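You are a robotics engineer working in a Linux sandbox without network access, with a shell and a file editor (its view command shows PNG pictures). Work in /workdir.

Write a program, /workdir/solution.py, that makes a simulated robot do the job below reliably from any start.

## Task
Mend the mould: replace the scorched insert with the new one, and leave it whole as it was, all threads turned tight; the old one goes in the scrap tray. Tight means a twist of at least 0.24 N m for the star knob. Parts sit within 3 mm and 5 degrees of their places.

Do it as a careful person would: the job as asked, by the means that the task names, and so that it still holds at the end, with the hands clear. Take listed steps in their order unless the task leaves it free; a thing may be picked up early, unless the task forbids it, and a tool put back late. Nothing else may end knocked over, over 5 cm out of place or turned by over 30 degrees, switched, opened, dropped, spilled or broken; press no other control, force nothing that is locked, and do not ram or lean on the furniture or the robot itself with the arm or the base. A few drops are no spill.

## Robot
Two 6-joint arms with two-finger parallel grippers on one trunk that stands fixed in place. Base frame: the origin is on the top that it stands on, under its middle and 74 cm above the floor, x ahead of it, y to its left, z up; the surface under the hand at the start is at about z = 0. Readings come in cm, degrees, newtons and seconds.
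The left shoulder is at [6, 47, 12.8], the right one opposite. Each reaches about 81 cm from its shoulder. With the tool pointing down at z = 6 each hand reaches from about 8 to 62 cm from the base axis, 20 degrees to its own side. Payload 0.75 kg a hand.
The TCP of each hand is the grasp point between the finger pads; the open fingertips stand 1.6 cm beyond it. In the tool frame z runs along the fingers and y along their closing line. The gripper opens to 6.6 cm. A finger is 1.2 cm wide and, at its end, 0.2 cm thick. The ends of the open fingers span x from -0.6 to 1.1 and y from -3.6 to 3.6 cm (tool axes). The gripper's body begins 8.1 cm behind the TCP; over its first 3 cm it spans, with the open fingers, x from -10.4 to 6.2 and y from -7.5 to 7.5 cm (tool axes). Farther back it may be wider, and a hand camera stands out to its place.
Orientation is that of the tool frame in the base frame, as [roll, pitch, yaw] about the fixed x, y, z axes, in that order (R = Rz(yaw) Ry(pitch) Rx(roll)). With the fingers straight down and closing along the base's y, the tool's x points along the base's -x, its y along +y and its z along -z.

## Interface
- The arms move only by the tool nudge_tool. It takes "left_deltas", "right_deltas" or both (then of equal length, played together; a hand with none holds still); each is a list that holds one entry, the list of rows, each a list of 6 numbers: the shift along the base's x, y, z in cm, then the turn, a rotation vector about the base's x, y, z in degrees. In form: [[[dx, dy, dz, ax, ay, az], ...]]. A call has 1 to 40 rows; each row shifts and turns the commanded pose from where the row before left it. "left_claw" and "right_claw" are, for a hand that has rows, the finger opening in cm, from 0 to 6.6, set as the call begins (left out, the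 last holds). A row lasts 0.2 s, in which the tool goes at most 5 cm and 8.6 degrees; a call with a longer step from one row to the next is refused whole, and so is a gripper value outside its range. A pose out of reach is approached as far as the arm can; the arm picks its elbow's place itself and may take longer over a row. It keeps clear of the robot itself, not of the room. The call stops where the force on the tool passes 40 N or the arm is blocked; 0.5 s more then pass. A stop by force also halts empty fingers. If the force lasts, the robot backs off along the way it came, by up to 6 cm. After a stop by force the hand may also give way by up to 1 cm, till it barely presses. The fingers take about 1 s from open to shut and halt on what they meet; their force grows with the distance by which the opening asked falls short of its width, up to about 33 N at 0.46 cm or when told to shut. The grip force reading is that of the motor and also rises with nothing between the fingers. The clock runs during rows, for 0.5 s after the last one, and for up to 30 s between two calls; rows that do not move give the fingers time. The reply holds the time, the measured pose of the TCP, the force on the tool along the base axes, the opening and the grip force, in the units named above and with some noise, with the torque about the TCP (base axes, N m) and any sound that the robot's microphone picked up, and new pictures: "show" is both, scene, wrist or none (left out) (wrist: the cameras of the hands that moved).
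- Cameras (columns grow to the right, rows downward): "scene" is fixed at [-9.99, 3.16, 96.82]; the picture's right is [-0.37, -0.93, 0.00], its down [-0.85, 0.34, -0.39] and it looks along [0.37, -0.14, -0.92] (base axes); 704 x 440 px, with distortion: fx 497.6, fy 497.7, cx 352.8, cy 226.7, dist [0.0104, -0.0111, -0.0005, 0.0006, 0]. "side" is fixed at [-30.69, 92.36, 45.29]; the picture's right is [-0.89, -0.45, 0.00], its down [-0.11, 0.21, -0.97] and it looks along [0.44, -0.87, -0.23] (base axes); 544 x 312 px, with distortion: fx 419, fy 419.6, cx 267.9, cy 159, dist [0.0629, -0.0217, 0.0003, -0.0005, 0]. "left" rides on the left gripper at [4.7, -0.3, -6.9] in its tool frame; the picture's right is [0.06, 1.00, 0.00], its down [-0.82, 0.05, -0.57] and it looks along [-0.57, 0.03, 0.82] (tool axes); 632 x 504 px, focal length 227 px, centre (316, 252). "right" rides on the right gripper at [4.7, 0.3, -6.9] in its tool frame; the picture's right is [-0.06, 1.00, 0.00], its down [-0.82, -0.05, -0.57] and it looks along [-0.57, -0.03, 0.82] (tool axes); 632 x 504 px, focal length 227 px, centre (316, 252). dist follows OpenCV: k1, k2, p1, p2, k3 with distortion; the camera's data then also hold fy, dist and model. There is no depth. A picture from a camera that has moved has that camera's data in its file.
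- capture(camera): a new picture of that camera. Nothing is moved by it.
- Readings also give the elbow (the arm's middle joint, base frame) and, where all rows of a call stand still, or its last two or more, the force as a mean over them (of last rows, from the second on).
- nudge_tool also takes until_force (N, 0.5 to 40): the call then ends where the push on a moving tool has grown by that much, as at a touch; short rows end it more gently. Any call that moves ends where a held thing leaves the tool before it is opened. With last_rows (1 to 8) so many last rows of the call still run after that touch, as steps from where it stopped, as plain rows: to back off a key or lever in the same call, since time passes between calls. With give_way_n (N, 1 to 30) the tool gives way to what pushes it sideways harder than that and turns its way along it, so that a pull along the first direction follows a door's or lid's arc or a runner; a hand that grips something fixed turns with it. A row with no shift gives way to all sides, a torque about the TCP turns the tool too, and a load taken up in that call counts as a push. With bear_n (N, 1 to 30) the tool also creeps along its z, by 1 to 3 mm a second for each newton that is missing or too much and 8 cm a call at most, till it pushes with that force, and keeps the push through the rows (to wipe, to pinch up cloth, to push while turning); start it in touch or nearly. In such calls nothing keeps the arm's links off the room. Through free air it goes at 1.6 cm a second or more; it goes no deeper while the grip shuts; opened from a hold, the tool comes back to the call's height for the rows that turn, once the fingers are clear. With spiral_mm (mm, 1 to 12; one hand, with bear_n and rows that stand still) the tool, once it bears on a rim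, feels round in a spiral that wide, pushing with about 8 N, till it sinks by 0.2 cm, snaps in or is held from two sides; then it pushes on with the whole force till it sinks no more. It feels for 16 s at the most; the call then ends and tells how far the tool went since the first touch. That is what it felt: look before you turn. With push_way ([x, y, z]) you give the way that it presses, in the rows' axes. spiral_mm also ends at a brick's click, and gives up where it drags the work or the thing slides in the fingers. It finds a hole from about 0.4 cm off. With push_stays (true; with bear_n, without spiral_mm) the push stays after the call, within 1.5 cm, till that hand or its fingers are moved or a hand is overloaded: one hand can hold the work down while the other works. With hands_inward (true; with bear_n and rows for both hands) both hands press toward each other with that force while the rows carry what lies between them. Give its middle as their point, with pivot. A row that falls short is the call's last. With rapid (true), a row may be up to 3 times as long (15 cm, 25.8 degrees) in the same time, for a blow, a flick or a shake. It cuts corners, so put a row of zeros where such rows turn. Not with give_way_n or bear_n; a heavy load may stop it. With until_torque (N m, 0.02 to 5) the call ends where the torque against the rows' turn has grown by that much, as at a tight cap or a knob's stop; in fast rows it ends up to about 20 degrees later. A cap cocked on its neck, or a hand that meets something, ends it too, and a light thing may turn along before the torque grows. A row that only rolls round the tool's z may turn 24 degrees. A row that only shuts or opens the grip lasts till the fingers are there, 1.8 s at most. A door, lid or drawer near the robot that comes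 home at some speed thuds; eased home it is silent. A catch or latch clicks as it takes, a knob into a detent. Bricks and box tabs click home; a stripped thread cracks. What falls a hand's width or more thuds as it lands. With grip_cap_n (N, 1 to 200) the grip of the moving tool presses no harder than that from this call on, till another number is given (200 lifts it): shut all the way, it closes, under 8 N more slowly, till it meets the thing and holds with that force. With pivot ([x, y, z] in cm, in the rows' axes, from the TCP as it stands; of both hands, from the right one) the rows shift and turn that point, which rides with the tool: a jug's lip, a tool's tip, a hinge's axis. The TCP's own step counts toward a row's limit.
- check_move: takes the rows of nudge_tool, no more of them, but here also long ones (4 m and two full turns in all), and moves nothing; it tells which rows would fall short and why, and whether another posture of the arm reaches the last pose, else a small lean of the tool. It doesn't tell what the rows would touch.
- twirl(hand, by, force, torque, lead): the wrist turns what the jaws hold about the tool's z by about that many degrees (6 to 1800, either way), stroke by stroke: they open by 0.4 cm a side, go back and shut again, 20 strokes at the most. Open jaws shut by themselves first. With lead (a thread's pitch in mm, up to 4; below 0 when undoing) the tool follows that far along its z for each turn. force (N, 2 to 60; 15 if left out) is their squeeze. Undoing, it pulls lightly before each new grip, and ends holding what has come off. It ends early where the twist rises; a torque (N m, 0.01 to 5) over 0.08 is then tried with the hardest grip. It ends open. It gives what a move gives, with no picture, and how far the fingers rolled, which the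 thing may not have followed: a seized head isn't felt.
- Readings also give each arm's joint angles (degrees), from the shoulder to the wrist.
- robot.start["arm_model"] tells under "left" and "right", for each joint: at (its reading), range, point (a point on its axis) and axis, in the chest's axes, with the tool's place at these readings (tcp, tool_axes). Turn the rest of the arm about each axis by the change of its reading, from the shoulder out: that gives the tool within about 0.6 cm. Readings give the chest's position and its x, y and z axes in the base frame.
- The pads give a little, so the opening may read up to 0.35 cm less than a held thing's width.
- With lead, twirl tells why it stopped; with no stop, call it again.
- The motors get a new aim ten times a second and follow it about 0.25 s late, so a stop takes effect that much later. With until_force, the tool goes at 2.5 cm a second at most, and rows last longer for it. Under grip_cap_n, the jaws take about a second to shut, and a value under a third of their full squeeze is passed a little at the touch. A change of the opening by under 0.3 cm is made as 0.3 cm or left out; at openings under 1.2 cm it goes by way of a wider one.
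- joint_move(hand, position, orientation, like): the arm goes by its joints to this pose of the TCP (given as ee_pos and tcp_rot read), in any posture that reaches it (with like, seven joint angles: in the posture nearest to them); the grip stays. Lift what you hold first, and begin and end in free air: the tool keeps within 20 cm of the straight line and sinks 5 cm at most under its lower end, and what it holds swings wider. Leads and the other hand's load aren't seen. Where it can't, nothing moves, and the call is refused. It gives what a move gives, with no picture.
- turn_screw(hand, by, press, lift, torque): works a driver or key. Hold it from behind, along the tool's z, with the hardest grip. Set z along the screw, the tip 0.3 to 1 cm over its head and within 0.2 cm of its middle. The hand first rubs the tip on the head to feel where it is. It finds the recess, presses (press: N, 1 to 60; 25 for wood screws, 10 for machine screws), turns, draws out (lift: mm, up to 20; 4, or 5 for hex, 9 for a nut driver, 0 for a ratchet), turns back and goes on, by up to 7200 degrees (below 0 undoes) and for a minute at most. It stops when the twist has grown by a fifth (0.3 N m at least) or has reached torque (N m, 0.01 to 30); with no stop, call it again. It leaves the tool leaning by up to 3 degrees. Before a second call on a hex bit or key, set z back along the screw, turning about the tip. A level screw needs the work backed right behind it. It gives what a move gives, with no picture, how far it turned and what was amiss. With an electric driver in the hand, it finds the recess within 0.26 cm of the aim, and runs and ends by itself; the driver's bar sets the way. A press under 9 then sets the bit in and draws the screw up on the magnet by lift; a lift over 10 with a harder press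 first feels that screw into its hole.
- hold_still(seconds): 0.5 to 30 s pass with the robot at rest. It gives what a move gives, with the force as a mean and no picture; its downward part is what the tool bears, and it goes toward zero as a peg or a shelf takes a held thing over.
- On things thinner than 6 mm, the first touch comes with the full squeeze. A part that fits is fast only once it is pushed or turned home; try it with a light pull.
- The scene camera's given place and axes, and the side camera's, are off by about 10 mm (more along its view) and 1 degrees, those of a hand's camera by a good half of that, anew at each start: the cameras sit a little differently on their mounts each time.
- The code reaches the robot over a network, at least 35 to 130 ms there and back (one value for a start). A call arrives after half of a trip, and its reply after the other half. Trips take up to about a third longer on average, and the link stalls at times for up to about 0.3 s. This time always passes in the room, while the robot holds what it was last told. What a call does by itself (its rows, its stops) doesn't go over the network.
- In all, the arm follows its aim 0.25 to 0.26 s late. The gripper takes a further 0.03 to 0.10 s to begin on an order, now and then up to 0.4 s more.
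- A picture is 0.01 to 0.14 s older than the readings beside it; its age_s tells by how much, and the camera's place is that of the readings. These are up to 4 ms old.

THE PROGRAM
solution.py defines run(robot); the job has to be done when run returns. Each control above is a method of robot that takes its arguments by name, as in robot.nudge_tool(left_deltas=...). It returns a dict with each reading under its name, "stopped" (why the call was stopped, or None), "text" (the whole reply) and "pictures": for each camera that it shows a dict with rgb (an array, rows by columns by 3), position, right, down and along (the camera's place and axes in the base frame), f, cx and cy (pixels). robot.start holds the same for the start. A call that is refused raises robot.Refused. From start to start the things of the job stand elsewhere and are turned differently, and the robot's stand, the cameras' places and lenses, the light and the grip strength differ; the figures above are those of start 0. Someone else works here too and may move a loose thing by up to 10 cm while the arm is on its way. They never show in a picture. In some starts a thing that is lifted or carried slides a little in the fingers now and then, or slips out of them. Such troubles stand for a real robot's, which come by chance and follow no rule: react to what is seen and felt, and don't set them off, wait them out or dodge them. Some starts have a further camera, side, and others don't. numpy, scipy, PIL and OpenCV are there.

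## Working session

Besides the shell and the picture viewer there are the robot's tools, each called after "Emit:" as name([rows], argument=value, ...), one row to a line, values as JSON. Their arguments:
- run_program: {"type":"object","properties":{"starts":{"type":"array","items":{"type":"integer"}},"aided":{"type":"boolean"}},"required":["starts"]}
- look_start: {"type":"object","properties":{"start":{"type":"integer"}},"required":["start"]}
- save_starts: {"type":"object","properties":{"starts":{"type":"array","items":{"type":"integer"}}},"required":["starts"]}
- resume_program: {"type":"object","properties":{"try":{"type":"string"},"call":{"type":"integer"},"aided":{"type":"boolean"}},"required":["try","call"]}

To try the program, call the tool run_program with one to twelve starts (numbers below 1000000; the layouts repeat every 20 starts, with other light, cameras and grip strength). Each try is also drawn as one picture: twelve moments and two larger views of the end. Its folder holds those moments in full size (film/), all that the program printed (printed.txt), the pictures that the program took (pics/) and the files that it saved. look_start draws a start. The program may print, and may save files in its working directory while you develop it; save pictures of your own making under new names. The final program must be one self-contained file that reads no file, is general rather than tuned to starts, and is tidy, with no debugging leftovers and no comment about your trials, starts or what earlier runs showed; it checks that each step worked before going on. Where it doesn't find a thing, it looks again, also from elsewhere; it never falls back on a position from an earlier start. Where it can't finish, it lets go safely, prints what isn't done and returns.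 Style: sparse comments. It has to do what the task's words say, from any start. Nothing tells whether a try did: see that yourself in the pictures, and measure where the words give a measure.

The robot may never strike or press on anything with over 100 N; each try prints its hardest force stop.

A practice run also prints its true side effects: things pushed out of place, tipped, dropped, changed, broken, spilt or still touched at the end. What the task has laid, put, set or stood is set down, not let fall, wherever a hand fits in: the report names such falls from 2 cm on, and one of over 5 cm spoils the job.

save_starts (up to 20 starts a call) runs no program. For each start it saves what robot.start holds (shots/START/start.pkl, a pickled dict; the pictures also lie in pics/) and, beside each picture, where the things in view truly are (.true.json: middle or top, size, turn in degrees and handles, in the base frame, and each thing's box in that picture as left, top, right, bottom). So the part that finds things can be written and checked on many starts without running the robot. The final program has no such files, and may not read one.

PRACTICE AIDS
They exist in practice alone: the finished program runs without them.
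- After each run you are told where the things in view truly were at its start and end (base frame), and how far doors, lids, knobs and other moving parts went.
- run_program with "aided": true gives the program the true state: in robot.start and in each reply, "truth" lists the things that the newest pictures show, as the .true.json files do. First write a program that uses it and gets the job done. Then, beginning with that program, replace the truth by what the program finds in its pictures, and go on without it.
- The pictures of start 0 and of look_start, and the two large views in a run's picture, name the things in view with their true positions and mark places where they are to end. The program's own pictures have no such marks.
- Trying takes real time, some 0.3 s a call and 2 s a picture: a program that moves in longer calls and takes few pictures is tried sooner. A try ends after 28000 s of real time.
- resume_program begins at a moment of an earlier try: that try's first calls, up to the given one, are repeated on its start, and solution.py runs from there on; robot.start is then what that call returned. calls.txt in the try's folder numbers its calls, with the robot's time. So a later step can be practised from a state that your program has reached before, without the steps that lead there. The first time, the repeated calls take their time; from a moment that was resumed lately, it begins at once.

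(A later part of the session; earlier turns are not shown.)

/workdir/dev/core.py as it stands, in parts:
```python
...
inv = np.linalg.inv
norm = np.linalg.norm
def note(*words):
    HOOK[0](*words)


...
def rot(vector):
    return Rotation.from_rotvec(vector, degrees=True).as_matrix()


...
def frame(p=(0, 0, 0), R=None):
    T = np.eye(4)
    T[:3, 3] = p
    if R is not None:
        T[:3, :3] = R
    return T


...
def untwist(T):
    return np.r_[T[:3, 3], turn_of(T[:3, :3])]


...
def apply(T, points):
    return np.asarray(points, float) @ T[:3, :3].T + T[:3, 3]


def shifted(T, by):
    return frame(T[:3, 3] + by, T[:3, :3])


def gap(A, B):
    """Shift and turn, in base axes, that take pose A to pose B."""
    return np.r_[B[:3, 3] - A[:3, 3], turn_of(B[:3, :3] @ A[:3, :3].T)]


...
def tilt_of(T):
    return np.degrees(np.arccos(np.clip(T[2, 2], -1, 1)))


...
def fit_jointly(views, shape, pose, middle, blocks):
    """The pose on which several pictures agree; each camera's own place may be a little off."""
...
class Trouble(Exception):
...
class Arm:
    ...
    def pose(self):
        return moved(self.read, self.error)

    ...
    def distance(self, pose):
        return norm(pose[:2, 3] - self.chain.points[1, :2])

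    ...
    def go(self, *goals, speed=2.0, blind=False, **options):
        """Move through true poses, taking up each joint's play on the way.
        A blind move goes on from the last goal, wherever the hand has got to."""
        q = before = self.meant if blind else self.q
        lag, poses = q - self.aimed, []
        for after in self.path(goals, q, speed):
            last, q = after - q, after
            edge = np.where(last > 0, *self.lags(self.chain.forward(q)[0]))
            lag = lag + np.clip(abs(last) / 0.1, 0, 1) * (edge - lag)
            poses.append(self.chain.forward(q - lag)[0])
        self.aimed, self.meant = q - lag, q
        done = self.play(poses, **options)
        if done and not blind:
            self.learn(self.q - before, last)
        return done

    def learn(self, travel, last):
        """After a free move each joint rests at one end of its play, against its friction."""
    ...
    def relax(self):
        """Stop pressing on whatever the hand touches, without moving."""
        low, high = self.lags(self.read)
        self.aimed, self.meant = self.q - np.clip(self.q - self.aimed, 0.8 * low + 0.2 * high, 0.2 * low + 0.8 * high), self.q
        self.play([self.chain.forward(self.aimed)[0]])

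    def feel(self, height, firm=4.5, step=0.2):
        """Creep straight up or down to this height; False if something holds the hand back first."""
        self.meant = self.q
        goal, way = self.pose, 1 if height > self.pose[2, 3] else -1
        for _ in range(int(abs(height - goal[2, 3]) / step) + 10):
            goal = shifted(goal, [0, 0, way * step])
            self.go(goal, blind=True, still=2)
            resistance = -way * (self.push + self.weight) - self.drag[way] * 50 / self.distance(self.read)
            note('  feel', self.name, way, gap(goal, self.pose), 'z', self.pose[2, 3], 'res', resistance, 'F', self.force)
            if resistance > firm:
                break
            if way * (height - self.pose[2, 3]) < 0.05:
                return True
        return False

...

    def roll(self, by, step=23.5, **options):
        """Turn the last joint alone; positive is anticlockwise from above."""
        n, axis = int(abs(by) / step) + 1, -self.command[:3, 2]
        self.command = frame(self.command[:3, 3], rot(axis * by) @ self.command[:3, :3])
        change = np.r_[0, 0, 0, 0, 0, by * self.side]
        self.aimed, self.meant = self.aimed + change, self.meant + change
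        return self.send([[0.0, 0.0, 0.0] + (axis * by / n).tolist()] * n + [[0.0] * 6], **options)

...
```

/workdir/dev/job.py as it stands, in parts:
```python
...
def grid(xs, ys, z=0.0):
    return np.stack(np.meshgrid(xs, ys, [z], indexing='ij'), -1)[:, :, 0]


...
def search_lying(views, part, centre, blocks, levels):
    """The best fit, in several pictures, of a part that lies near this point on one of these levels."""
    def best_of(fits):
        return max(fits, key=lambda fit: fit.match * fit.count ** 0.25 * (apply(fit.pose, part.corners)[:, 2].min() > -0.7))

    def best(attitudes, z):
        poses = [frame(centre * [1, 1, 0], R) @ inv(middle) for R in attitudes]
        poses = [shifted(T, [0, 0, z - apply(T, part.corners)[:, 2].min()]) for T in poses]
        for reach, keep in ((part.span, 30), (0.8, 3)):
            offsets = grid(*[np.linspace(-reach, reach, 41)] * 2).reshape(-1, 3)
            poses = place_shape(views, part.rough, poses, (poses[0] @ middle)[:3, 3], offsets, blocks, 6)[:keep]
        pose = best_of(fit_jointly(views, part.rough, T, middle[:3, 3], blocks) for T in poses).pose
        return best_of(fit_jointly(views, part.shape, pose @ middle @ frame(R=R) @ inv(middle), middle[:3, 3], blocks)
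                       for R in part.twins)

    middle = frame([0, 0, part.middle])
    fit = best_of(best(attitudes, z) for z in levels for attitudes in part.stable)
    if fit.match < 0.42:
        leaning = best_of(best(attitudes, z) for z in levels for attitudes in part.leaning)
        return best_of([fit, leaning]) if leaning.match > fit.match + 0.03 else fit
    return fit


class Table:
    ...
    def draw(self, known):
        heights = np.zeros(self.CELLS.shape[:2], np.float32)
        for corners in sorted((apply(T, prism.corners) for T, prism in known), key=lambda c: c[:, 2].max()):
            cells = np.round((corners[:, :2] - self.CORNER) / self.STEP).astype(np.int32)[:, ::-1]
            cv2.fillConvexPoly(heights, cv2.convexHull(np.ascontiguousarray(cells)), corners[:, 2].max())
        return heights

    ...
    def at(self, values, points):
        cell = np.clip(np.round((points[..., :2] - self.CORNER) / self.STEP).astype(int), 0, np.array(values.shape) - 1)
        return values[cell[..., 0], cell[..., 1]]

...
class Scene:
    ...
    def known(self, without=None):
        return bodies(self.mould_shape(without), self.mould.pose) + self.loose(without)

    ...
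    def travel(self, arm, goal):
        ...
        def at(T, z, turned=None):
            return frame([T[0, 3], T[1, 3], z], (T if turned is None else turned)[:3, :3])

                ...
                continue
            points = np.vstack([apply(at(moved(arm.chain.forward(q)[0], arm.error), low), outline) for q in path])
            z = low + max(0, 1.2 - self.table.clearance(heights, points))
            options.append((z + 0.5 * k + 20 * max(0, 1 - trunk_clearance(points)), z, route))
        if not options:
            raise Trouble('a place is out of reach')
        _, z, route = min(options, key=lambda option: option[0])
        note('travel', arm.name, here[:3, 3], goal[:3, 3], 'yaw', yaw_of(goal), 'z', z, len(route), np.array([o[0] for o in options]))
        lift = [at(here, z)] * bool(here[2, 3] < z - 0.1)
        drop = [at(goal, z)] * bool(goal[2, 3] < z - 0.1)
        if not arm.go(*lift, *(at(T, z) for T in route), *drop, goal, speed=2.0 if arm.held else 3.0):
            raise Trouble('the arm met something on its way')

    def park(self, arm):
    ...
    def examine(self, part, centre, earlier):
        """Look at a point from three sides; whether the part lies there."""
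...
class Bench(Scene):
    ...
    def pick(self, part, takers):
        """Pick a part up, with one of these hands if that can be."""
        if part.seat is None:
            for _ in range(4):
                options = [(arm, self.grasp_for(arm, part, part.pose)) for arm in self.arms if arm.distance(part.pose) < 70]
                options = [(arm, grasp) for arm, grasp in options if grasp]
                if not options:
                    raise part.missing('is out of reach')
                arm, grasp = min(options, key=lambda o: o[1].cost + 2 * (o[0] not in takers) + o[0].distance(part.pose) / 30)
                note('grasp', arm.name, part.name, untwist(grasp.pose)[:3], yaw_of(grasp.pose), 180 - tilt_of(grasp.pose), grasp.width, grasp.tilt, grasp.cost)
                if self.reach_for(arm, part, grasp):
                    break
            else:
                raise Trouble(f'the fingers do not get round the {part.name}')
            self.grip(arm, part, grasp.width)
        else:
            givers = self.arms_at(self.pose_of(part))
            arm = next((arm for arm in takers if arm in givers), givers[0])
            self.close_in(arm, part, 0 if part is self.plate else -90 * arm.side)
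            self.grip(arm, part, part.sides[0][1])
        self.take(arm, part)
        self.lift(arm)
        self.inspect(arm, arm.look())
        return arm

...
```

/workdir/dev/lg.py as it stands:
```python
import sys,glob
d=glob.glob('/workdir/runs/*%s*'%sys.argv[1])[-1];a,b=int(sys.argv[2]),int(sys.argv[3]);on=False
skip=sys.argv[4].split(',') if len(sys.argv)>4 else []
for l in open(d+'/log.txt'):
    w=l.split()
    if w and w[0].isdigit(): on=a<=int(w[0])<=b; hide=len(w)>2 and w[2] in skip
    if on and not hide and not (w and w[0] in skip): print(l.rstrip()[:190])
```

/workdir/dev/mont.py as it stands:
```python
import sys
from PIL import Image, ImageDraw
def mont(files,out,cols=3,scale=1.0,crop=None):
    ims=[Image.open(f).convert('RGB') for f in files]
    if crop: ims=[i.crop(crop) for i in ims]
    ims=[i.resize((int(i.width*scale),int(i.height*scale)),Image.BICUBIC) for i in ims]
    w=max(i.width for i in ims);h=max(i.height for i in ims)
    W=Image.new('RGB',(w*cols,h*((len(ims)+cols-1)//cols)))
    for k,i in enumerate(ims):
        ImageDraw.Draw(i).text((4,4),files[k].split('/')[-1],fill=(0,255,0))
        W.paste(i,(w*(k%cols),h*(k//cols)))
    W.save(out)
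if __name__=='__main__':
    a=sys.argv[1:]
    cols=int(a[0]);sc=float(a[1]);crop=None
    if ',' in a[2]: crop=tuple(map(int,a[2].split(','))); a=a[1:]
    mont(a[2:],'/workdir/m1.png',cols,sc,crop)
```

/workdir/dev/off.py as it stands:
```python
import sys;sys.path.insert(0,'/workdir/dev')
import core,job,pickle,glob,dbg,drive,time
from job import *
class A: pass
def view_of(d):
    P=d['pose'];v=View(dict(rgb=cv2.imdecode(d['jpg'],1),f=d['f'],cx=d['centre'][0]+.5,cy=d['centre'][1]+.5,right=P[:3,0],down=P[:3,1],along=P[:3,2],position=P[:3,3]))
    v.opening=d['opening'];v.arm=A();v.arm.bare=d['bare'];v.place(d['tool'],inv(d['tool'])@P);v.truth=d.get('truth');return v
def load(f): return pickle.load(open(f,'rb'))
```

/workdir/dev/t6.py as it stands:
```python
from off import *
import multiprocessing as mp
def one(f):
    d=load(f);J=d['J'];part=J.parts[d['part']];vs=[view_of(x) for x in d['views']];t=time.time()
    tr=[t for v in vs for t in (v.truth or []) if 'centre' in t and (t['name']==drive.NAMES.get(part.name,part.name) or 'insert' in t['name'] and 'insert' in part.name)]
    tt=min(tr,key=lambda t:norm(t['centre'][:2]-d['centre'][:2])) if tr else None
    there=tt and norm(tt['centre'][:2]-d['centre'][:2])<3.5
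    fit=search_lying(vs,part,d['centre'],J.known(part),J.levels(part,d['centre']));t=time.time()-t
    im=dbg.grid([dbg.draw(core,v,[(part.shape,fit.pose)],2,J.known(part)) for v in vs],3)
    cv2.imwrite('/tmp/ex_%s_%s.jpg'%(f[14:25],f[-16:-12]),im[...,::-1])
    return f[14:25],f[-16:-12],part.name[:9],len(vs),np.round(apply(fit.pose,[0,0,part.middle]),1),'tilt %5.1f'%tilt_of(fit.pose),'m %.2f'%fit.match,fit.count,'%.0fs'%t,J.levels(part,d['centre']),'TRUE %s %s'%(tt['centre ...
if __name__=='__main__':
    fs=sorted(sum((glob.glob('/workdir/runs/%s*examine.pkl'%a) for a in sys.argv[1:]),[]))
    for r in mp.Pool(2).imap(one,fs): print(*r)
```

View /workdir/m1.png

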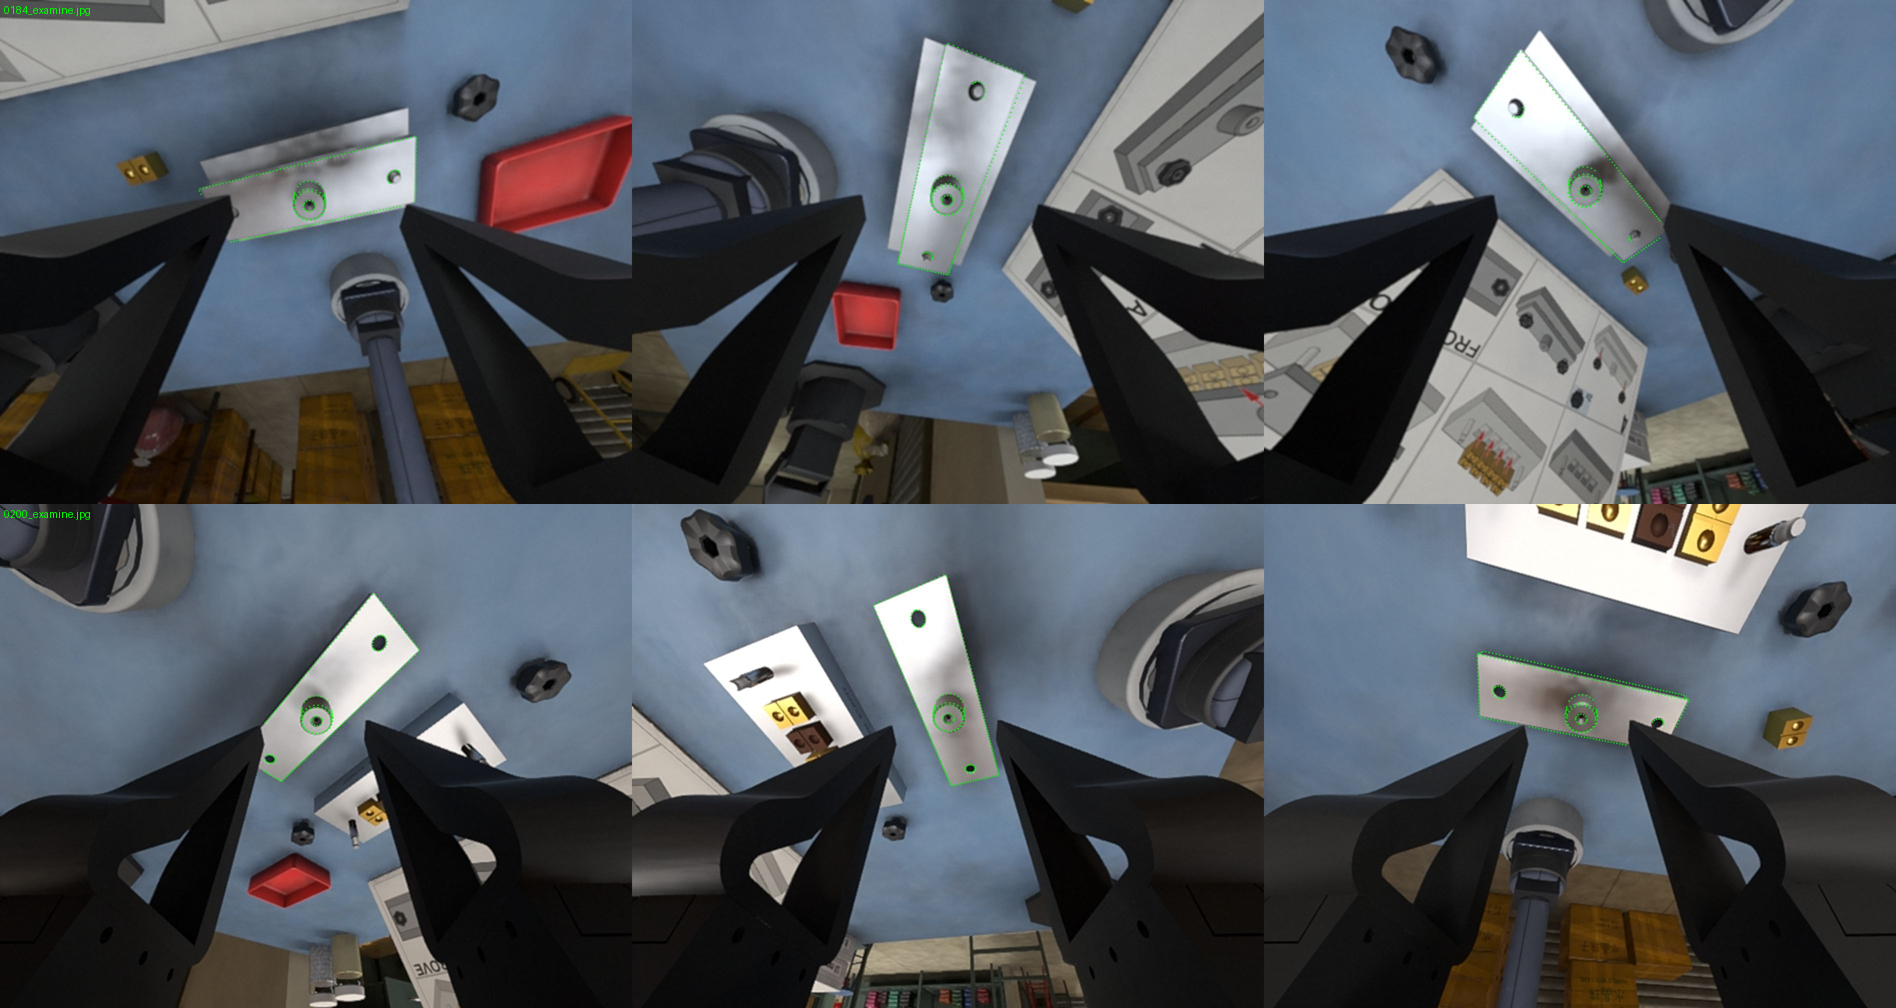

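Emit:
resume_program(try="020_start70", call=208, aided=true)

```text
start 70: the program ran to its end; ended at 512 s after 78 calls; force stops 0; side effects: mould bolster was pushed out of place; picture: runs/027_start70/film.png
truly, at the start (base frame, cm): insert middle [12.7, -4.1, 1.2], turned 80.0 degrees; mould top plate middle [26.0, 4.0, 5.6], turned -90.0 degrees; star knob middle [26.0, 11.4, 6.3], turned -90.0 degrees; star knob middle [26.0, -3.4, 6.3], turned -90.0 degrees; scrap tray top [26.4, -24.4, 0.4], turned -166.0 degrees; mould bolster middle [26.0, 4.0, 3.1], turned -90.0 degrees; scrap tray middle [26.4, -24.4, 1.4], turned -166.0 degrees; leaflet middle [55.2, -5.1, 13.3], turned -86.0 degrees; stock jar middle [61.8, -39.0, 5.5], turned 130.0 degrees
truly, at the end (base frame, cm): insert middle [26.1, -2.1, 2.6], turned -89.0 degrees; insert middle [26.1, -4.9, 2.6], turned -89.0 degrees; insert middle [12.7, -4.1, 1.2], turned 80.0 degrees; insert middle [26.1, -10.5, 2.6], turned -89.0 degrees; mould top plate middle [13.6, 11.0, 1.8], turned -89.0 degrees; star knob middle [25.9, 19.9, 1.2], turned -89.0 degrees; star knob middle [26.1, -17.4, 1.2], turned -157.0 degrees; scorched insert middle [26.2, -26.7, 1.6], turned -77.0 degrees; scrap tray top [26.4, -24.5, 0.4], turned -166.0 degrees; scrap tray middle [26.4, -24.5, 1.4], turned -166.0 degrees; mould bolster middle [26.1, -6.3, 3.1], turned -89.0 degrees; leaflet middle [55.2, -5.1, 13.3], turned -86.0 degrees; stock jar middle [61.8, -39.0, 5.5], turned 130.0 degrees; stock jar middle [63.0, -49.0, 5.5], turned 90.0 degrees
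```

```bash
cd /workdir; grep -n "mould \[" runs/020_start70/log.txt | sed 's/.*mould/mould/' | uniq -c; grep -v "feel\|glimpse\|settled" runs/027_start70/log.txt | cut -c1-200
```

```text
      1 mould [27.75  6.48 -0.23  2.69 -2.38  2.06] 0.50
      1 mould [24.27  3.97 -0.29  0.21  1.48  0.34] 0.53
      2 mould [26.  4.] -0.00
      6 mould [26.   4.1] -0.00
 211   392 travel right [26.31 -0.36 12.31] [22.22 -6.39 19.  ] yaw -0.00 z 12.31 0 [12.31 12.81 13.31 13.81]
 213   396 travel right [22.43 -6.56 18.88] [22.22  1.61 19.  ] yaw -0.00 z 18.88 0 [18.88 19.38 19.88 20.38]
 215   399 patches scorched insert [ 26.5   2.5   3.7  29.   12.    3.7  21.5 -28.    3.9] [1.37 0.37 0.41]
 215   399 travel right [22.42  1.56 19.  ] [ 18. -33.  20.] yaw 30.00 z 19.00 0 [19.  19.5 20.  20.5]
 216   403 travel left [18.23 33.   19.73] [29.49  2.22 11.3 ] yaw 174.73 z 11.30 0 [11.3 11.8 12.3 12.8]
 218   409 travel left [29.6   2.29 10.48] [25.24  5.22 11.3 ] yaw -65.27 z 10.48 0 [10.48 10.98 11.48 11.98]
 220   414 travel left [25.39  5.1  11.99] [24.77  0.05 11.3 ] yaw 54.73 z 11.30 0 [11.3 11.8 12.3 12.8]
 222   420 examine scorched insert [26.5  2.5  3.7] [  26.06    2.73    5.57  125.51 -128.11   10.2 ] 173.48 0.42 355
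      true-fit [ 0.18  0.08 -0.58] true [26.1, 2.7, 3.8] yaw -97.00 tilt 29 fit tilt 173.48 mould [26.   4.1] -0.00
 222   420 ===== 5 put it in the scrap tray real 28.52
 222   420 grasp right scorched insert [26.09  2.12  5.11] -90.99 35.24 3.00 93.17 4.29
 223   428 travel left [24.85  0.08 11.09] [18. 33. 20.] yaw -30.00 z 11.09 0 [11.09 11.59 12.09 12.59]
 224   432 travel right [ 17.88 -33.11  20.08] [25.58 -1.89 10.83] yaw -90.99 z 10.83 0 [10.83 15.75 11.83 12.33]
 226   438 sight right scorched insert [  26.9     2.87    5.2   122.01 -128.47    7.47] 0.39 120
      true-fit [-0.59 -0.06 -0.21] true [26.1, 2.7, 3.8] yaw -97.00 tilt 29 fit tilt 174.48 mould [26.   4.1] -0.00
 229   441 sight right scorched insert [  27.11    2.97    5.08  120.43 -129.23    4.95] 0.27 120
      true-fit [-0.76 -0.17 -0.09] true [26.1, 2.7, 3.8] yaw -97.00 tilt 29 fit tilt 175.40 mould [26.   4.1] -0.00
 233   446 sight right scorched insert [  27.09    2.21    5.15  121.27 -128.54    4.61] 0.38 68
      true-fit [-0.75  0.58 -0.15] true [26.1, 2.7, 3.8] yaw -97.00 tilt 29 fit tilt 175.60 mould [26.   4.1] -0.00
 234   448 grasp right scorched insert [27.05  1.6   4.69] -93.33 35.00 3.00 93.60 4.36
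 235   449 travel right [26.97  0.29  7.61] [26.82 -2.4  10.43] yaw -93.33 z 7.61 0 [7.61 8.11 8.61 9.11]
 237   451 sight right scorched insert [  27.15    2.94    5.16  114.64 -128.97    2.42] 0.46 120
      true-fit [-0.72 -0.11 -0.17] true [26.1, 2.7, 3.8] yaw -97.00 tilt 29 fit tilt 172.40 mould [26.   4.1] -0.00
 240   455 sight right scorched insert [  27.12    3.03    5.22  113.32 -129.18    4.01] 0.34 120
      true-fit [-0.69 -0.17 -0.23] true [26.1, 2.7, 3.8] yaw -97.00 tilt 29 fit tilt 171.46 mould [26.   4.1] -0.00
 244   460 sight right scorched insert [  27.12    3.23    4.59  113.84 -128.75    4.64] 0.38 68
      true-fit [-0.69 -0.36  0.39] true [26.1, 2.7, 3.8] yaw -97.00 tilt 29 fit tilt 171.35 mould [26.   4.1] -0.00
 269   488 inspect right scorched insert [ 0.24 -0.01 -0.37] [-167.4     1.47  -65.97] 0.66 72
      true-fit [-0.55  0.04 -0.24] true [25.4, 2.2, 4.6] yaw -93.00 tilt 11 fit tilt 165.17 mould [26.   4.1] -0.00
 269   488 travel right [26.27  2.43  5.56] [ 26.31 -24.24   6.74] yaw -76.20 z 9.46 0 [ 9.46  9.89 10.44 10.94]
 271   494 sight right scrap tray [ 26.55 -24.13   0.09   0.19  -0.    10.43] 0.42 77
      true-fit [-0.72 10.13 -0.09] true [26.4, -24.4, 1.4] yaw -166.00 tilt 0 fit tilt 0.19 mould [26.1 -6.3] 1.00
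 272   496 inspect right scorched insert [ 0.27 -0.   -0.37] [167.55  -2.17  65.69] 0.70 71
      true-fit [-0.86 10.27 -0.11] true [25.5, -25.7, 4.7] yaw -70.00 tilt 40 fit tilt 135.60 mould [26.1 -6.3] 1.00
 274   499 sight right scrap tray [ 26.58 -24.08   0.01   0.55  -0.03  11.27] 0.60 85
      true-fit [-0.75 10.09 -0.01] true [26.4, -24.4, 1.4] yaw -166.00 tilt 0 fit tilt 0.55 mould [26.1 -6.3] 1.00
 278   504 lower scorched insert 0.44 0.40
 285   511 sight right scrap tray [ 26.48 -24.12  -0.04   1.08   0.24  11.94] 0.64 136
      true-fit [-0.66 10.04  0.04] true [26.4, -24.5, 1.4] yaw -166.00 tilt 0 fit tilt 1.10 mould [26.1 -6.3] 1.00
 286   512 sight right scorched insert [ 25.99 -24.84   2.39 113.58 -91.97  43.12] 0.30 120
      true-fit [-0.54  9.34  0.09] true [26.2, -26.7, 1.6] yaw -77.00 tilt 0 fit tilt 137.30 mould [26.1 -6.3] 1.00
 286   512 DONE 106.39
```

```bash
cd /workdir; python3 dev/lg.py 027_start70 243 271 glimpse | cut -c1-170; ls runs/027_start70/v | grep jpg | tr '\n' ' '; python3 - <<'E'
import cv2,numpy as np
a=cv2.imread('runs/027_start70/v/0222_examine.jpg');print(a.shape)
cs=[a[300:660,k*1264+420:k*1264+860] for k in range(3)]
b=[cv2.imread('runs/027_start70/v/'+f)[200:920,200:1080] for f in('0240_sight.jpg','0244_sight.jpg','0269_inspect.jpg')]
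cv2.imwrite('m1.png',np.vstack([cv2.resize(np.hstack(cs),None,fx=1.4,fy=1.4),cv2.resize(np.hstack(b),None,fx=.7,fy=.7)]))
E
```

```text
 244   460 sight right scorched insert [  27.12    3.23    4.59  113.84 -128.75    4.64] 0.38 68
      true-fit [-0.69 -0.36  0.39] true [26.1, 2.7, 3.8] yaw -97.00 tilt 29 fit tilt 171.35 mould [26.   4.1] -0.00
 256   472 unsettled right [-0.13 -0.16 -0.34 -0.59  0.19  0.1 ]
 258   476   feel right 1 [-0.03 -0.06 -0.22 -0.77 -0.21  0.57] z 4.56 res 0.51 F [ 1.9   1.56 -4.45]
 259   477   feel right 1 [-0.04 -0.08 -0.5  -0.95 -0.1   0.62] z 4.58 res 1.25 F [ 2.27  1.44 -5.18]
 260   478   feel right 1 [-0.04 -0.1  -0.79 -1.03  0.01  0.46] z 4.59 res 2.76 F [ 3.99  5.6  -5.8 ]
 261   479   feel right 1 [-0.04 -0.25 -1.04 -1.48  0.79 -0.14] z 4.64 res -1.25 F [ 3.19  0.59 -2.75]
 262   480   feel right 1 [-0.05 -0.28 -1.32 -1.56  0.89 -0.1 ] z 4.66 res 1.95 F [ 3.6   3.65 -5.37]
 263   482   feel right 1 [-0.08 -0.26 -1.53 -1.76  0.93 -0.1 ] z 4.75 res 3.61 F [ 4.25  5.65 -6.59]
 264   483   feel right 1 [-0.37 -0.29 -1.73 -2.08  1.43  0.04] z 4.85 res 2.77 F [ 2.95  5.35 -5.92]
 265   484   feel right 1 [-0.43 -0.27 -1.96 -2.27  1.55  0.18] z 4.92 res 3.35 F [ 1.45  4.88 -6.72]
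 266   485   feel right 1 [-0.53 -0.28 -2.13 -2.45  1.67  0.22] z 5.05 res 4.33 F [ 1.48  5.61 -7.55]
 267   486   feel right 1 [-0.62 -0.29 -2.16 -2.55  1.69  0.22] z 5.32 res 4.05 F [ 1.16  5.67 -7.26]
 268   488   feel right 1 [-0.66 -0.31 -2.26 -2.73  1.81  0.16] z 5.52 res 3.51 F [ 0.6   3.69 -7.14]
 269   488 inspect right scorched insert [ 0.24 -0.01 -0.37] [-167.4     1.47  -65.97] 0.66 72
      true-fit [-0.55  0.04 -0.24] true [25.4, 2.2, 4.6] yaw -93.00 tilt 11 fit tilt 165.17 mould [26.   4.1] -0.00
 269   488 travel right [26.27  2.43  5.56] [ 26.31 -24.24   6.74] yaw -76.20 z 9.46 0 [ 9.46  9.89 10.44 10.94]
 271   494 sight right scrap tray [ 26.55 -24.13   0.09   0.19  -0.    10.43] 0.42 77
      true-fit [-0.72 10.13 -0.09] true [26.4, -24.4, 1.4] yaw -166.00 tilt 0 fit tilt 0.19 mould [26.1 -6.3] 1.00
0213_locate.jpg 0215_locate.jpg 0218_locate.jpg 0220_locate.jpg 0222_examine.jpg 0222_locate.jpg 0226_sight.jpg 0229_sight.jpg 0233_sight.jpg 0237_sight.jpg 0240_sight.jpg 0244_sight.jpg 0269_inspect.jpg 0271_sight.jpg 0272_inspect.jpg 0274_sight.jpg 0285_sight.jpg 0286_sight.jpg (1008, 3792, 3)
```

View /workdir/m1.png

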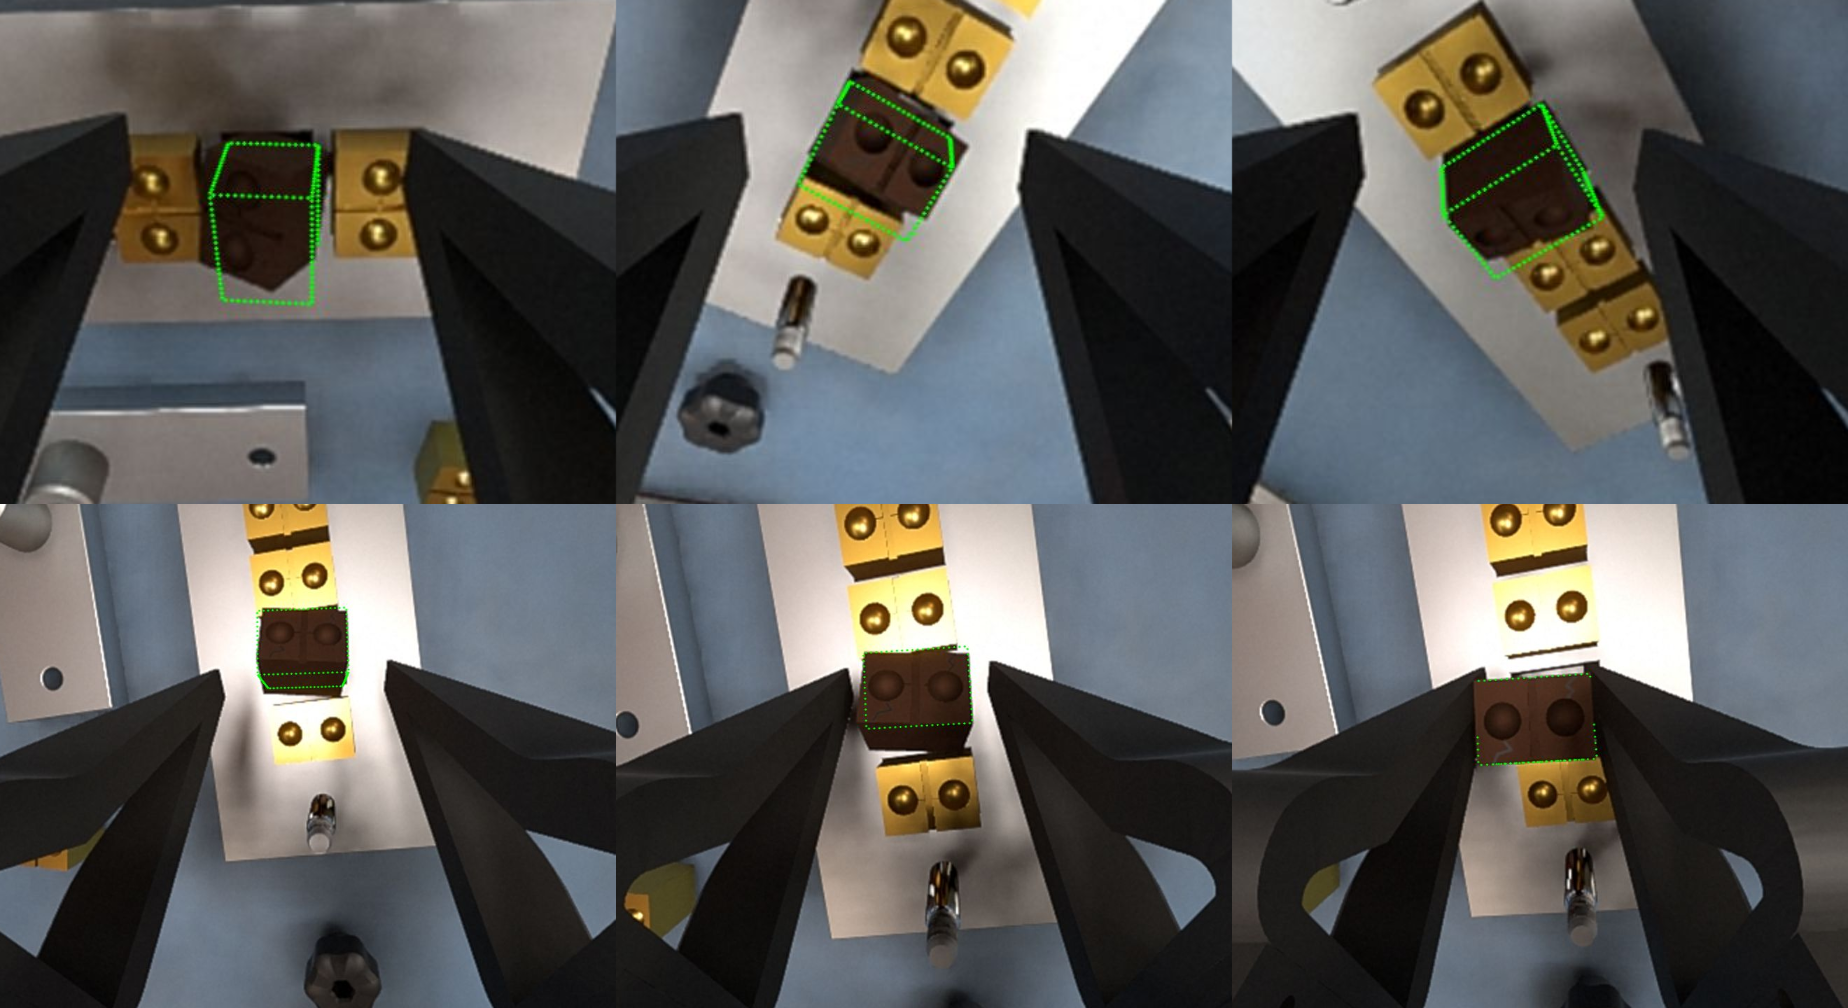

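```bash
cd /workdir; python3 - <<'E'
import numpy as np
np.set_printoptions(suppress=True,precision=2,linewidth=200)
for l in open('runs/027_start70/learn.txt'):
    w=l.split();v=np.array(w[1:],float)
    if w[0]=='right': print('lag',v[18:24],'low',v[24:30],'high',v[30:36],v[36:])
E
```

```text
lag [-0.25  2.16  0.25 -0.   -0.11 -0.55] low [-0.07  0.27 -0.24 -0.17  0.11 -0.07] high [ 0.29  2.3   0.49 -0.01  0.56  0.33] [ 0.   -3.97]
lag [-0.38  0.04  1.07 -0.01 -0.32 -0.3 ] low [-0.14  0.27  0.01 -0.1   0.02 -0.26] high [ 0.29  2.54  0.49 -0.01  0.56  0.33] [0.   1.77]
lag [ 0.31  1.08 -0.32  0.23  0.06  0.54] low [-0.24  0.11  0.01 -0.1  -0.12 -0.28] high [ 0.29  0.92  0.78 -0.01  0.56  0.33] [ 0.   -7.16]
lag [ 0.02  0.34  0.22 -0.71  0.65  0.7 ] low [-0.24  0.11 -0.16 -0.1  -0.05 -0.28] high [0.3  2.61 0.78 0.09 0.56 0.41] [0.  3.7]
lag [ 0.39  0.21  0.51 -0.31 -0.21  0.17] low [-0.14  0.27 -0.16 -0.34 -0.05  0.11] high [0.3  2.79 0.5  0.06 0.6  0.53] [0.   2.07]
lag [ 0.05  0.27  0.25 -1.12  0.64  1.02] low [-0.14  0.23 -0.16 -0.33 -0.11  0.11] high [0.33 2.86 0.51 0.06 0.6  0.39] [0.   2.54]
lag [ 0.32  0.26 -0.36 -0.6   0.52  0.78] low [-0.06  0.25 -0.16 -0.6  -0.11  0.11] high [ 0.33  2.89  0.38 -0.2   0.61  0.64] [0.   3.56]
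lag [-0.12  0.25  0.53 -0.52  0.38  0.48] low [-0.06  0.26 -0.26 -0.6  -0.11  0.11] high [ 0.33  2.96  0.38 -0.2   0.61  0.69] [0.   3.56]
lag [ 0.13  2.46 -0.11  0.02 -0.06 -0.17] low [-0.09  0.25 -0.26 -0.57 -0.11  0.11] high [ 0.33  2.87  0.45 -0.2   0.52  0.61] [ 0.   -5.84]
lag [ 0.34  2.24  0.09 -0.32 -0.55  0.29] low [-0.09  0.25 -0.18 -0.57 -0.09 -0.  ] high [ 0.25  2.46  0.45 -0.17  0.52  0.61] [ 0.  -5.6]
lag [-0.09  0.25  0.8   0.02 -0.19 -0.45] low [-0.09  0.25 -0.05 -0.57 -0.28  0.11] high [ 0.29  2.34  0.45 -0.23  0.52  0.61] [0.   2.02]
lag [-0.13 -0.01  1.   -0.51  0.51  0.1 ] low [-0.09  0.25 -0.05 -0.57 -0.24 -0.11] high [ 0.29  2.42  0.62 -0.17  0.52  0.59] [0.   2.69]
lag [ 0.01  0.07  0.81 -0.45 -0.16  0.31] low [-0.1   0.07 -0.05 -0.54 -0.24 -0.11] high [ 0.29  2.25  0.81 -0.17  0.52  0.39] [0.   0.96]
lag [-0.02  0.27  0.42 -0.96  0.65  1.08] low [-0.06  0.07 -0.05 -0.54 -0.21  0.06] high [ 0.29  2.31  0.81 -0.28  0.52  0.39] [0.   3.35]
lag [-0.13 -0.1   0.64 -0.19  0.16  0.48] low [-0.04  0.21 -0.05 -0.6  -0.21  0.06] high [ 0.29  2.47  0.62 -0.2   0.57  0.67] [0.  5.3]
lag [-0.18 -0.26  0.56  0.26 -0.54 -0.42] low [-0.08 -0.01 -0.05 -0.43 -0.21  0.06] high [ 0.29  2.25  0.63 -0.19  0.4   0.59] [0.   6.36]
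lag [-0.19 -0.34 -0.19 -0.07 -0.23 -0.35] low [-0.12 -0.18 -0.05 -0.43 -0.34 -0.13] high [ 0.29  2.08  0.63 -0.03  0.4   0.19] [0.   5.98]
lag [-0.23 -0.46 -0.41 -0.1   0.32 -0.15] low [-0.15 -0.29 -0.12 -0.43 -0.29 -0.22] high [ 0.29  1.97  0.22 -0.05  0.4   0.19] [ 0.   13.83]
lag [-0.24 -0.59 -0.52 -0.05 -0.33  0.01] low [-0.18 -0.41 -0.26 -0.43 -0.29 -0.19] high [ 0.29  1.85  0.22 -0.05  0.4   0.19] [ 0.   10.59]
lag [-0.29 -0.69 -0.66  0.04 -0.39 -0.44] low [-0.2  -0.54 -0.39 -0.43 -0.31 -0.19] high [ 0.29  1.72  0.22 -0.05  0.4   0.19] [ 0.   14.48]
lag [-0.34 -0.84 -0.71  0.32 -0.51 -0.73] low [-0.24 -0.65 -0.53 -0.43 -0.34 -0.29] high [ 0.29  1.61  0.22 -0.03  0.4   0.19] [ 0.   13.37]
lag [-0.38 -0.97 -0.79  0.45 -0.56 -1.08] low [-0.28 -0.78 -0.62 -0.14 -0.41 -0.47] high [0.29 1.48 0.22 0.1  0.4  0.19] [ 0.   12.62]
lag [-0.38 -1.13 -0.84  0.43 -0.72 -1.16] low [-0.32 -0.91 -0.7  -0.14 -0.47 -0.71] high [ 0.28  1.35  0.22  0.24  0.4  -0.01] [ 0.   15.85]
lag [-0.36 -1.26 -0.97  0.11 -0.78 -1.07] low [-0.34 -1.06 -0.77 -0.14 -0.57 -0.8 ] high [ 0.26  1.2   0.22  0.27  0.33 -0.1 ] [ 0.   14.98]
lag [-0.36 -1.4  -1.06 -0.27 -0.89 -0.91] low [-0.35 -1.2  -0.87 -0.14 -0.65 -0.8 ] high [ 0.25  1.06  0.22  0.2   0.25 -0.1 ] [ 0.   17.93]
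lag [-0.43 -1.54 -1.12  0.17 -0.94 -1.07] low [-0.35 -1.34 -0.96 -0.19 -0.75 -0.8 ] high [ 0.25  0.92  0.22  0.2   0.15 -0.1 ] [ 0.   14.52]
lag [ 0.23 -0.14  0.32 -0.04  0.02  0.  ] low [-0.38 -1.48 -1.04 -0.05 -0.8  -0.8 ] high [ 0.22 -0.26  0.22  0.2   0.1  -0.1 ] [0.   2.54]
lag [ 0.09 -0.38  0.41  0.1   0.19 -0.06] low [-0.38 -0.54 -0.36 -0.05 -0.8  -0.8 ] high [ 0.22  0.8   0.27  0.11  0.07 -0.1 ] [0.  2.3]
lag [-0.15  1.98  0.61  0.32 -0.42 -0.38] low [-0.38 -0.43  0.03 -0.05 -0.8  -0.5 ] high [ 0.17  0.88  0.34  0.11  0.1  -0.08] [ 0.   -6.28]
```

```bash
cd /workdir/dev; python3 - <<'E'
j=open('core.py').read()
def rep(a,b,n=1):
    global j
    assert j.count(a)>=1,a
    j=j.replace(a,b)
old=j[j.index('    def feel(self'):j.index('    def roll(self')]
rep(old,'''    def resistance(self, way):
        """What holds the hand back on its way up (1) or down (-1), beyond weight and friction."""
        return -way * (self.push + self.weight) - self.drag[way] * 50 / self.distance(self.read)

    def feel(self, height, firm=4.5, step=0.2):
        """Creep straight up or down to this height; False if something holds the hand back first."""
        self.meant = self.q
        goal, way = self.pose, 1 if height > self.pose[2, 3] else -1
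        for _ in range(int(abs(height - goal[2, 3]) / step) + 10):
            goal = shifted(goal, [0, 0, way * step])
            self.go(goal, blind=True, still=2)
            note('  feel', self.name, way, gap(goal, self.pose), 'z', self.pose[2, 3], 'res', self.resistance(way), 'F', self.force)
            if self.resistance(way) > firm:
                break
            if way * (height - self.pose[2, 3]) < 0.05:
                return True
        return False

    def settle(self, goal, across=0.06, height=0.12, angle=0.8, tries=12):
        """Correct until the hand rests within the limits; the joints stick and slip."""
        learnt = self.least, self.width, dict(self.drag)
        for k in range(tries + 1):
            miss = gap(self.pose, goal)
            ease = 1 + max(0, k - 5) / 6
            if norm(miss[:2]) < across * ease and abs(miss[2]) < height * ease and norm(miss[3:]) < angle * ease:
                note('settled', self.name, k, miss)
                return True
            if k == tries or not self.go(goal) or self.resistance(-1) > 6:
                break
        note('unsettled', self.name, k, miss, self.resistance(-1))
        self.least, self.width, self.drag = learnt
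        self.relax()
        return False

''')
rep("        if done and not blind:\n            self.learn","        if done and not blind and self.resistance(-1) < 6:\n            self.learn")
open('core.py','w').write(j)
j=open('job.py').read()
rep('''        lift = [at(here, z)] * bool(here[2, 3] < z - 0.1)
        drop = [at(goal, z)] * bool(goal[2, 3] < z - 0.1)
        if not arm.go(*lift, *(at(T, z) for T in route), *drop, goal, speed=2.0 if arm.held else 3.0):
            raise Trouble('the arm met something on its way')
''','''        for _ in range(4):
            if arm.pose[2, 3] < z - 0.3:
                arm.go(at(here, z))
        drop = [at(goal, z)] * bool(goal[2, 3] < z - 0.1)
        if arm.pose[2, 3] < z - 0.7 or not arm.go(*(at(T, z) for T in route), *drop, goal, speed=2.0 if arm.held else 3.0):
            raise Trouble('the arm met something on its way')
''')
rep("    if fit.match < 0.42:\n        leaning","    if fit.match < 0.55:\n        leaning")
open('job.py','w').write(j)
E
python3 t6.py '027*/v/0' '025*/v/0' '026*/v/0' '024_start96/v/0'; python3 mont.py 1 0.5 /tmp/ex_027*.jpg; mv m1.png .. 2>/dev/null; ls -la ../m1.png
```

```text
024_start96 0143 star knob 3 [26.8 24.1  1.7] tilt  88.4 m 0.50 361 13s [0.] TRUE [26.8, 23.6, 1.5] 90
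024_start96 0176 star knob 3 [27.6 23.6  1.6] tilt   0.6 m 0.61 293 5s [0.] TRUE [27.6, 23.5, 1.2] 0
024_start96 0214 new inser 3 [17.3  5.3  1.1] tilt  89.5 m 0.57 402 6s [0.  2.6] TRUE [17.4, 5.2, 1.1] 90
024_start96 0247 new inser 3 [18.1  5.9  1.2] tilt  89.1 m 0.59 430 9s [0.  0.4 2.6] TRUE [18.2, 5.8, 1.1] 90
024_start96 0281 new inser 3 [18.3  7.3  1.1] tilt  88.7 m 0.56 454 6s [0.  2.6] TRUE [18.4, 7.2, 1.1] 90
024_start96 0316 new inser 3 [14.3 10.7  1.2] tilt   1.0 m 0.61 522 3s [0.] TRUE [14.4, 10.7, 1.2] 0
025_start63 0184 top plate 3 [16.4  4.   6.6] tilt   0.9 m 0.35 739 121s [0.   2.6  3.8  4.9  6.05] TRUE [16.0, 4.1, 5.6] 0
026_start68 0200 top plate 3 [18.1 -0.9  2.9] tilt   1.0 m 0.52 843 24s [0.] TRUE [18.1, -0.8, 1.8] 0
027_start70 0222 scorched  3 [26.2  2.6  4.4] tilt 173.5 m 0.42 355 24s [2.6 3.8] TRUE [26.1, 2.7, 3.8] 29
-rw-r--r-- 1 agent agent 997166 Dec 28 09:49 ../m1.png
```

```bash
cd /workdir/dev; cat > t9.py <<'E'
from off import *
d=load(glob.glob('/workdir/runs/027*/v/*examine.pkl')[0]);J=d['J'];part=J.parts[d['part']];vs=[view_of(x) for x in d['views']];B=J.known(part)
mid=frame([0,0,1.2]);res=[]
for a in range(0,360,30):
    for yaw in (75,90):
        T=frame([26.1,2.7,3.9],rot(29*np.array([np.cos(np.radians(a)),np.sin(np.radians(a)),0]))@rot([0,0,yaw]))@inv(mid)
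        f=fit_jointly(vs,part.shape,T,mid[:3,3],B);g=fit_jointly(vs,part.rough,T,mid[:3,3],B);res.append((f.match,f.pose))
        print(a,yaw,'%.2f'%f.match,f.count,np.round(untwist(f.pose@mid),1),'%.0f'%tilt_of(f.pose),'low %.2f'%apply(f.pose,part.corners)[:,2].min(),'| %.2f'%g.match,g.count,'%.0f'%tilt_of(g.pose))
T=max(res,key=lambda r:r[0])[1]
a=dbg.grid([dbg.draw(core,v,[(part.shape,T)],2,B) for v in vs],3)[...,::-1]
cv2.imwrite('/workdir/m1.png',np.hstack([a[300:660,k*1264+420:k*1264+860] for k in range(3)]))
E
python3 t9.py
```

```text
0 75 0.26 461 [ 26.3   2.8   3.6  27.5 -23.7  81.1] 33 low 1.94 | 0.32 345 33
0 90 0.27 465 [ 26.1   2.8   4.2  25.3 -29.   84.6] 35 low 2.50 | 0.37 373 35
30 75 0.25 453 [ 26.4   2.9   3.9  26.3 -13.3  74.9] 27 low 2.09 | 0.29 350 32
30 90 0.28 436 [ 26.3   2.7   3.7  28.8 -19.1  83.1] 32 low 1.96 | 0.35 318 32
60 75 0.26 473 [26.4  2.8  4.1 32.8  8.1 70.1] 32 low 2.13 | 0.27 361 30
60 90 0.22 422 [26.4  2.7  3.4 31.   4.9 87.8] 28 low 1.45 | 0.26 313 29
90 75 0.24 419 [26.4  2.7  3.6 20.  31.  73. ] 34 low 1.65 | 0.23 312 25
90 90 0.23 438 [26.3  2.8  3.7 21.1 26.2 88.7] 30 low 1.86 | 0.28 326 33
120 75 0.45 461 [ 26.2   2.8   3.6 -14.3  26.5  79.2] 28 low 1.90 | 0.46 363 27
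120 90 0.27 475 [26.4  2.7  3.7  3.5 27.1 89.7] 25 low 1.79 | 0.37 375 28
150 75 0.47 453 [ 26.3   2.8   3.5 -16.1  26.6  79.7] 29 low 1.85 | 0.50 348 27
150 90 0.47 453 [ 26.3   2.8   3.5 -16.   26.7  79.8] 29 low 1.84 | 0.49 345 28
180 75 0.46 454 [ 26.3   2.8   3.6 -17.4  25.5  78.8] 28 low 1.94 | 0.43 327 28
180 90 0.34 452 [ 26.2   2.8   4.1 -23.7  20.4  82.4] 29 low 2.42 | 0.39 337 28
210 75 0.29 425 [ 26.3   2.8   4.  -29.5  11.6  75.1] 29 low 2.10 | 0.33 315 30
210 90 0.35 437 [ 26.2   2.8   4.3 -27.7  15.8  80.9] 29 low 2.50 | 0.39 321 28
240 75 0.27 432 [ 26.3   2.8   3.9 -21.3  -6.7  68.3] 21 low 2.11 | 0.31 324 22
240 90 0.24 407 [ 26.2   2.6   4.2 -26.8  -4.5  83.6] 25 low 2.33 | 0.29 296 25
270 75 0.26 465 [ 26.3   2.6   3.9 -10.  -24.2  76.6] 24 low 2.08 | 0.32 358 24
270 90 0.24 445 [ 26.3   2.7   4.  -14.  -21.5  84.2] 23 low 2.23 | 0.30 366 25
300 75 0.26 417 [ 26.3   2.7   4.1   1.3 -28.8  77.3] 27 low 2.27 | 0.28 310 28
300 90 0.24 444 [ 26.3   2.8   4.1  -3.  -34.9  86.4] 32 low 2.14 | 0.34 336 32
330 75 0.26 452 [ 26.2   2.8   4.   16.9 -32.1  77.9] 33 low 2.25 | 0.29 304 30
330 90 0.26 450 [ 26.2   2.8   4.   16.1 -32.9  85.4] 33 low 2.15 | 0.33 336 34
```

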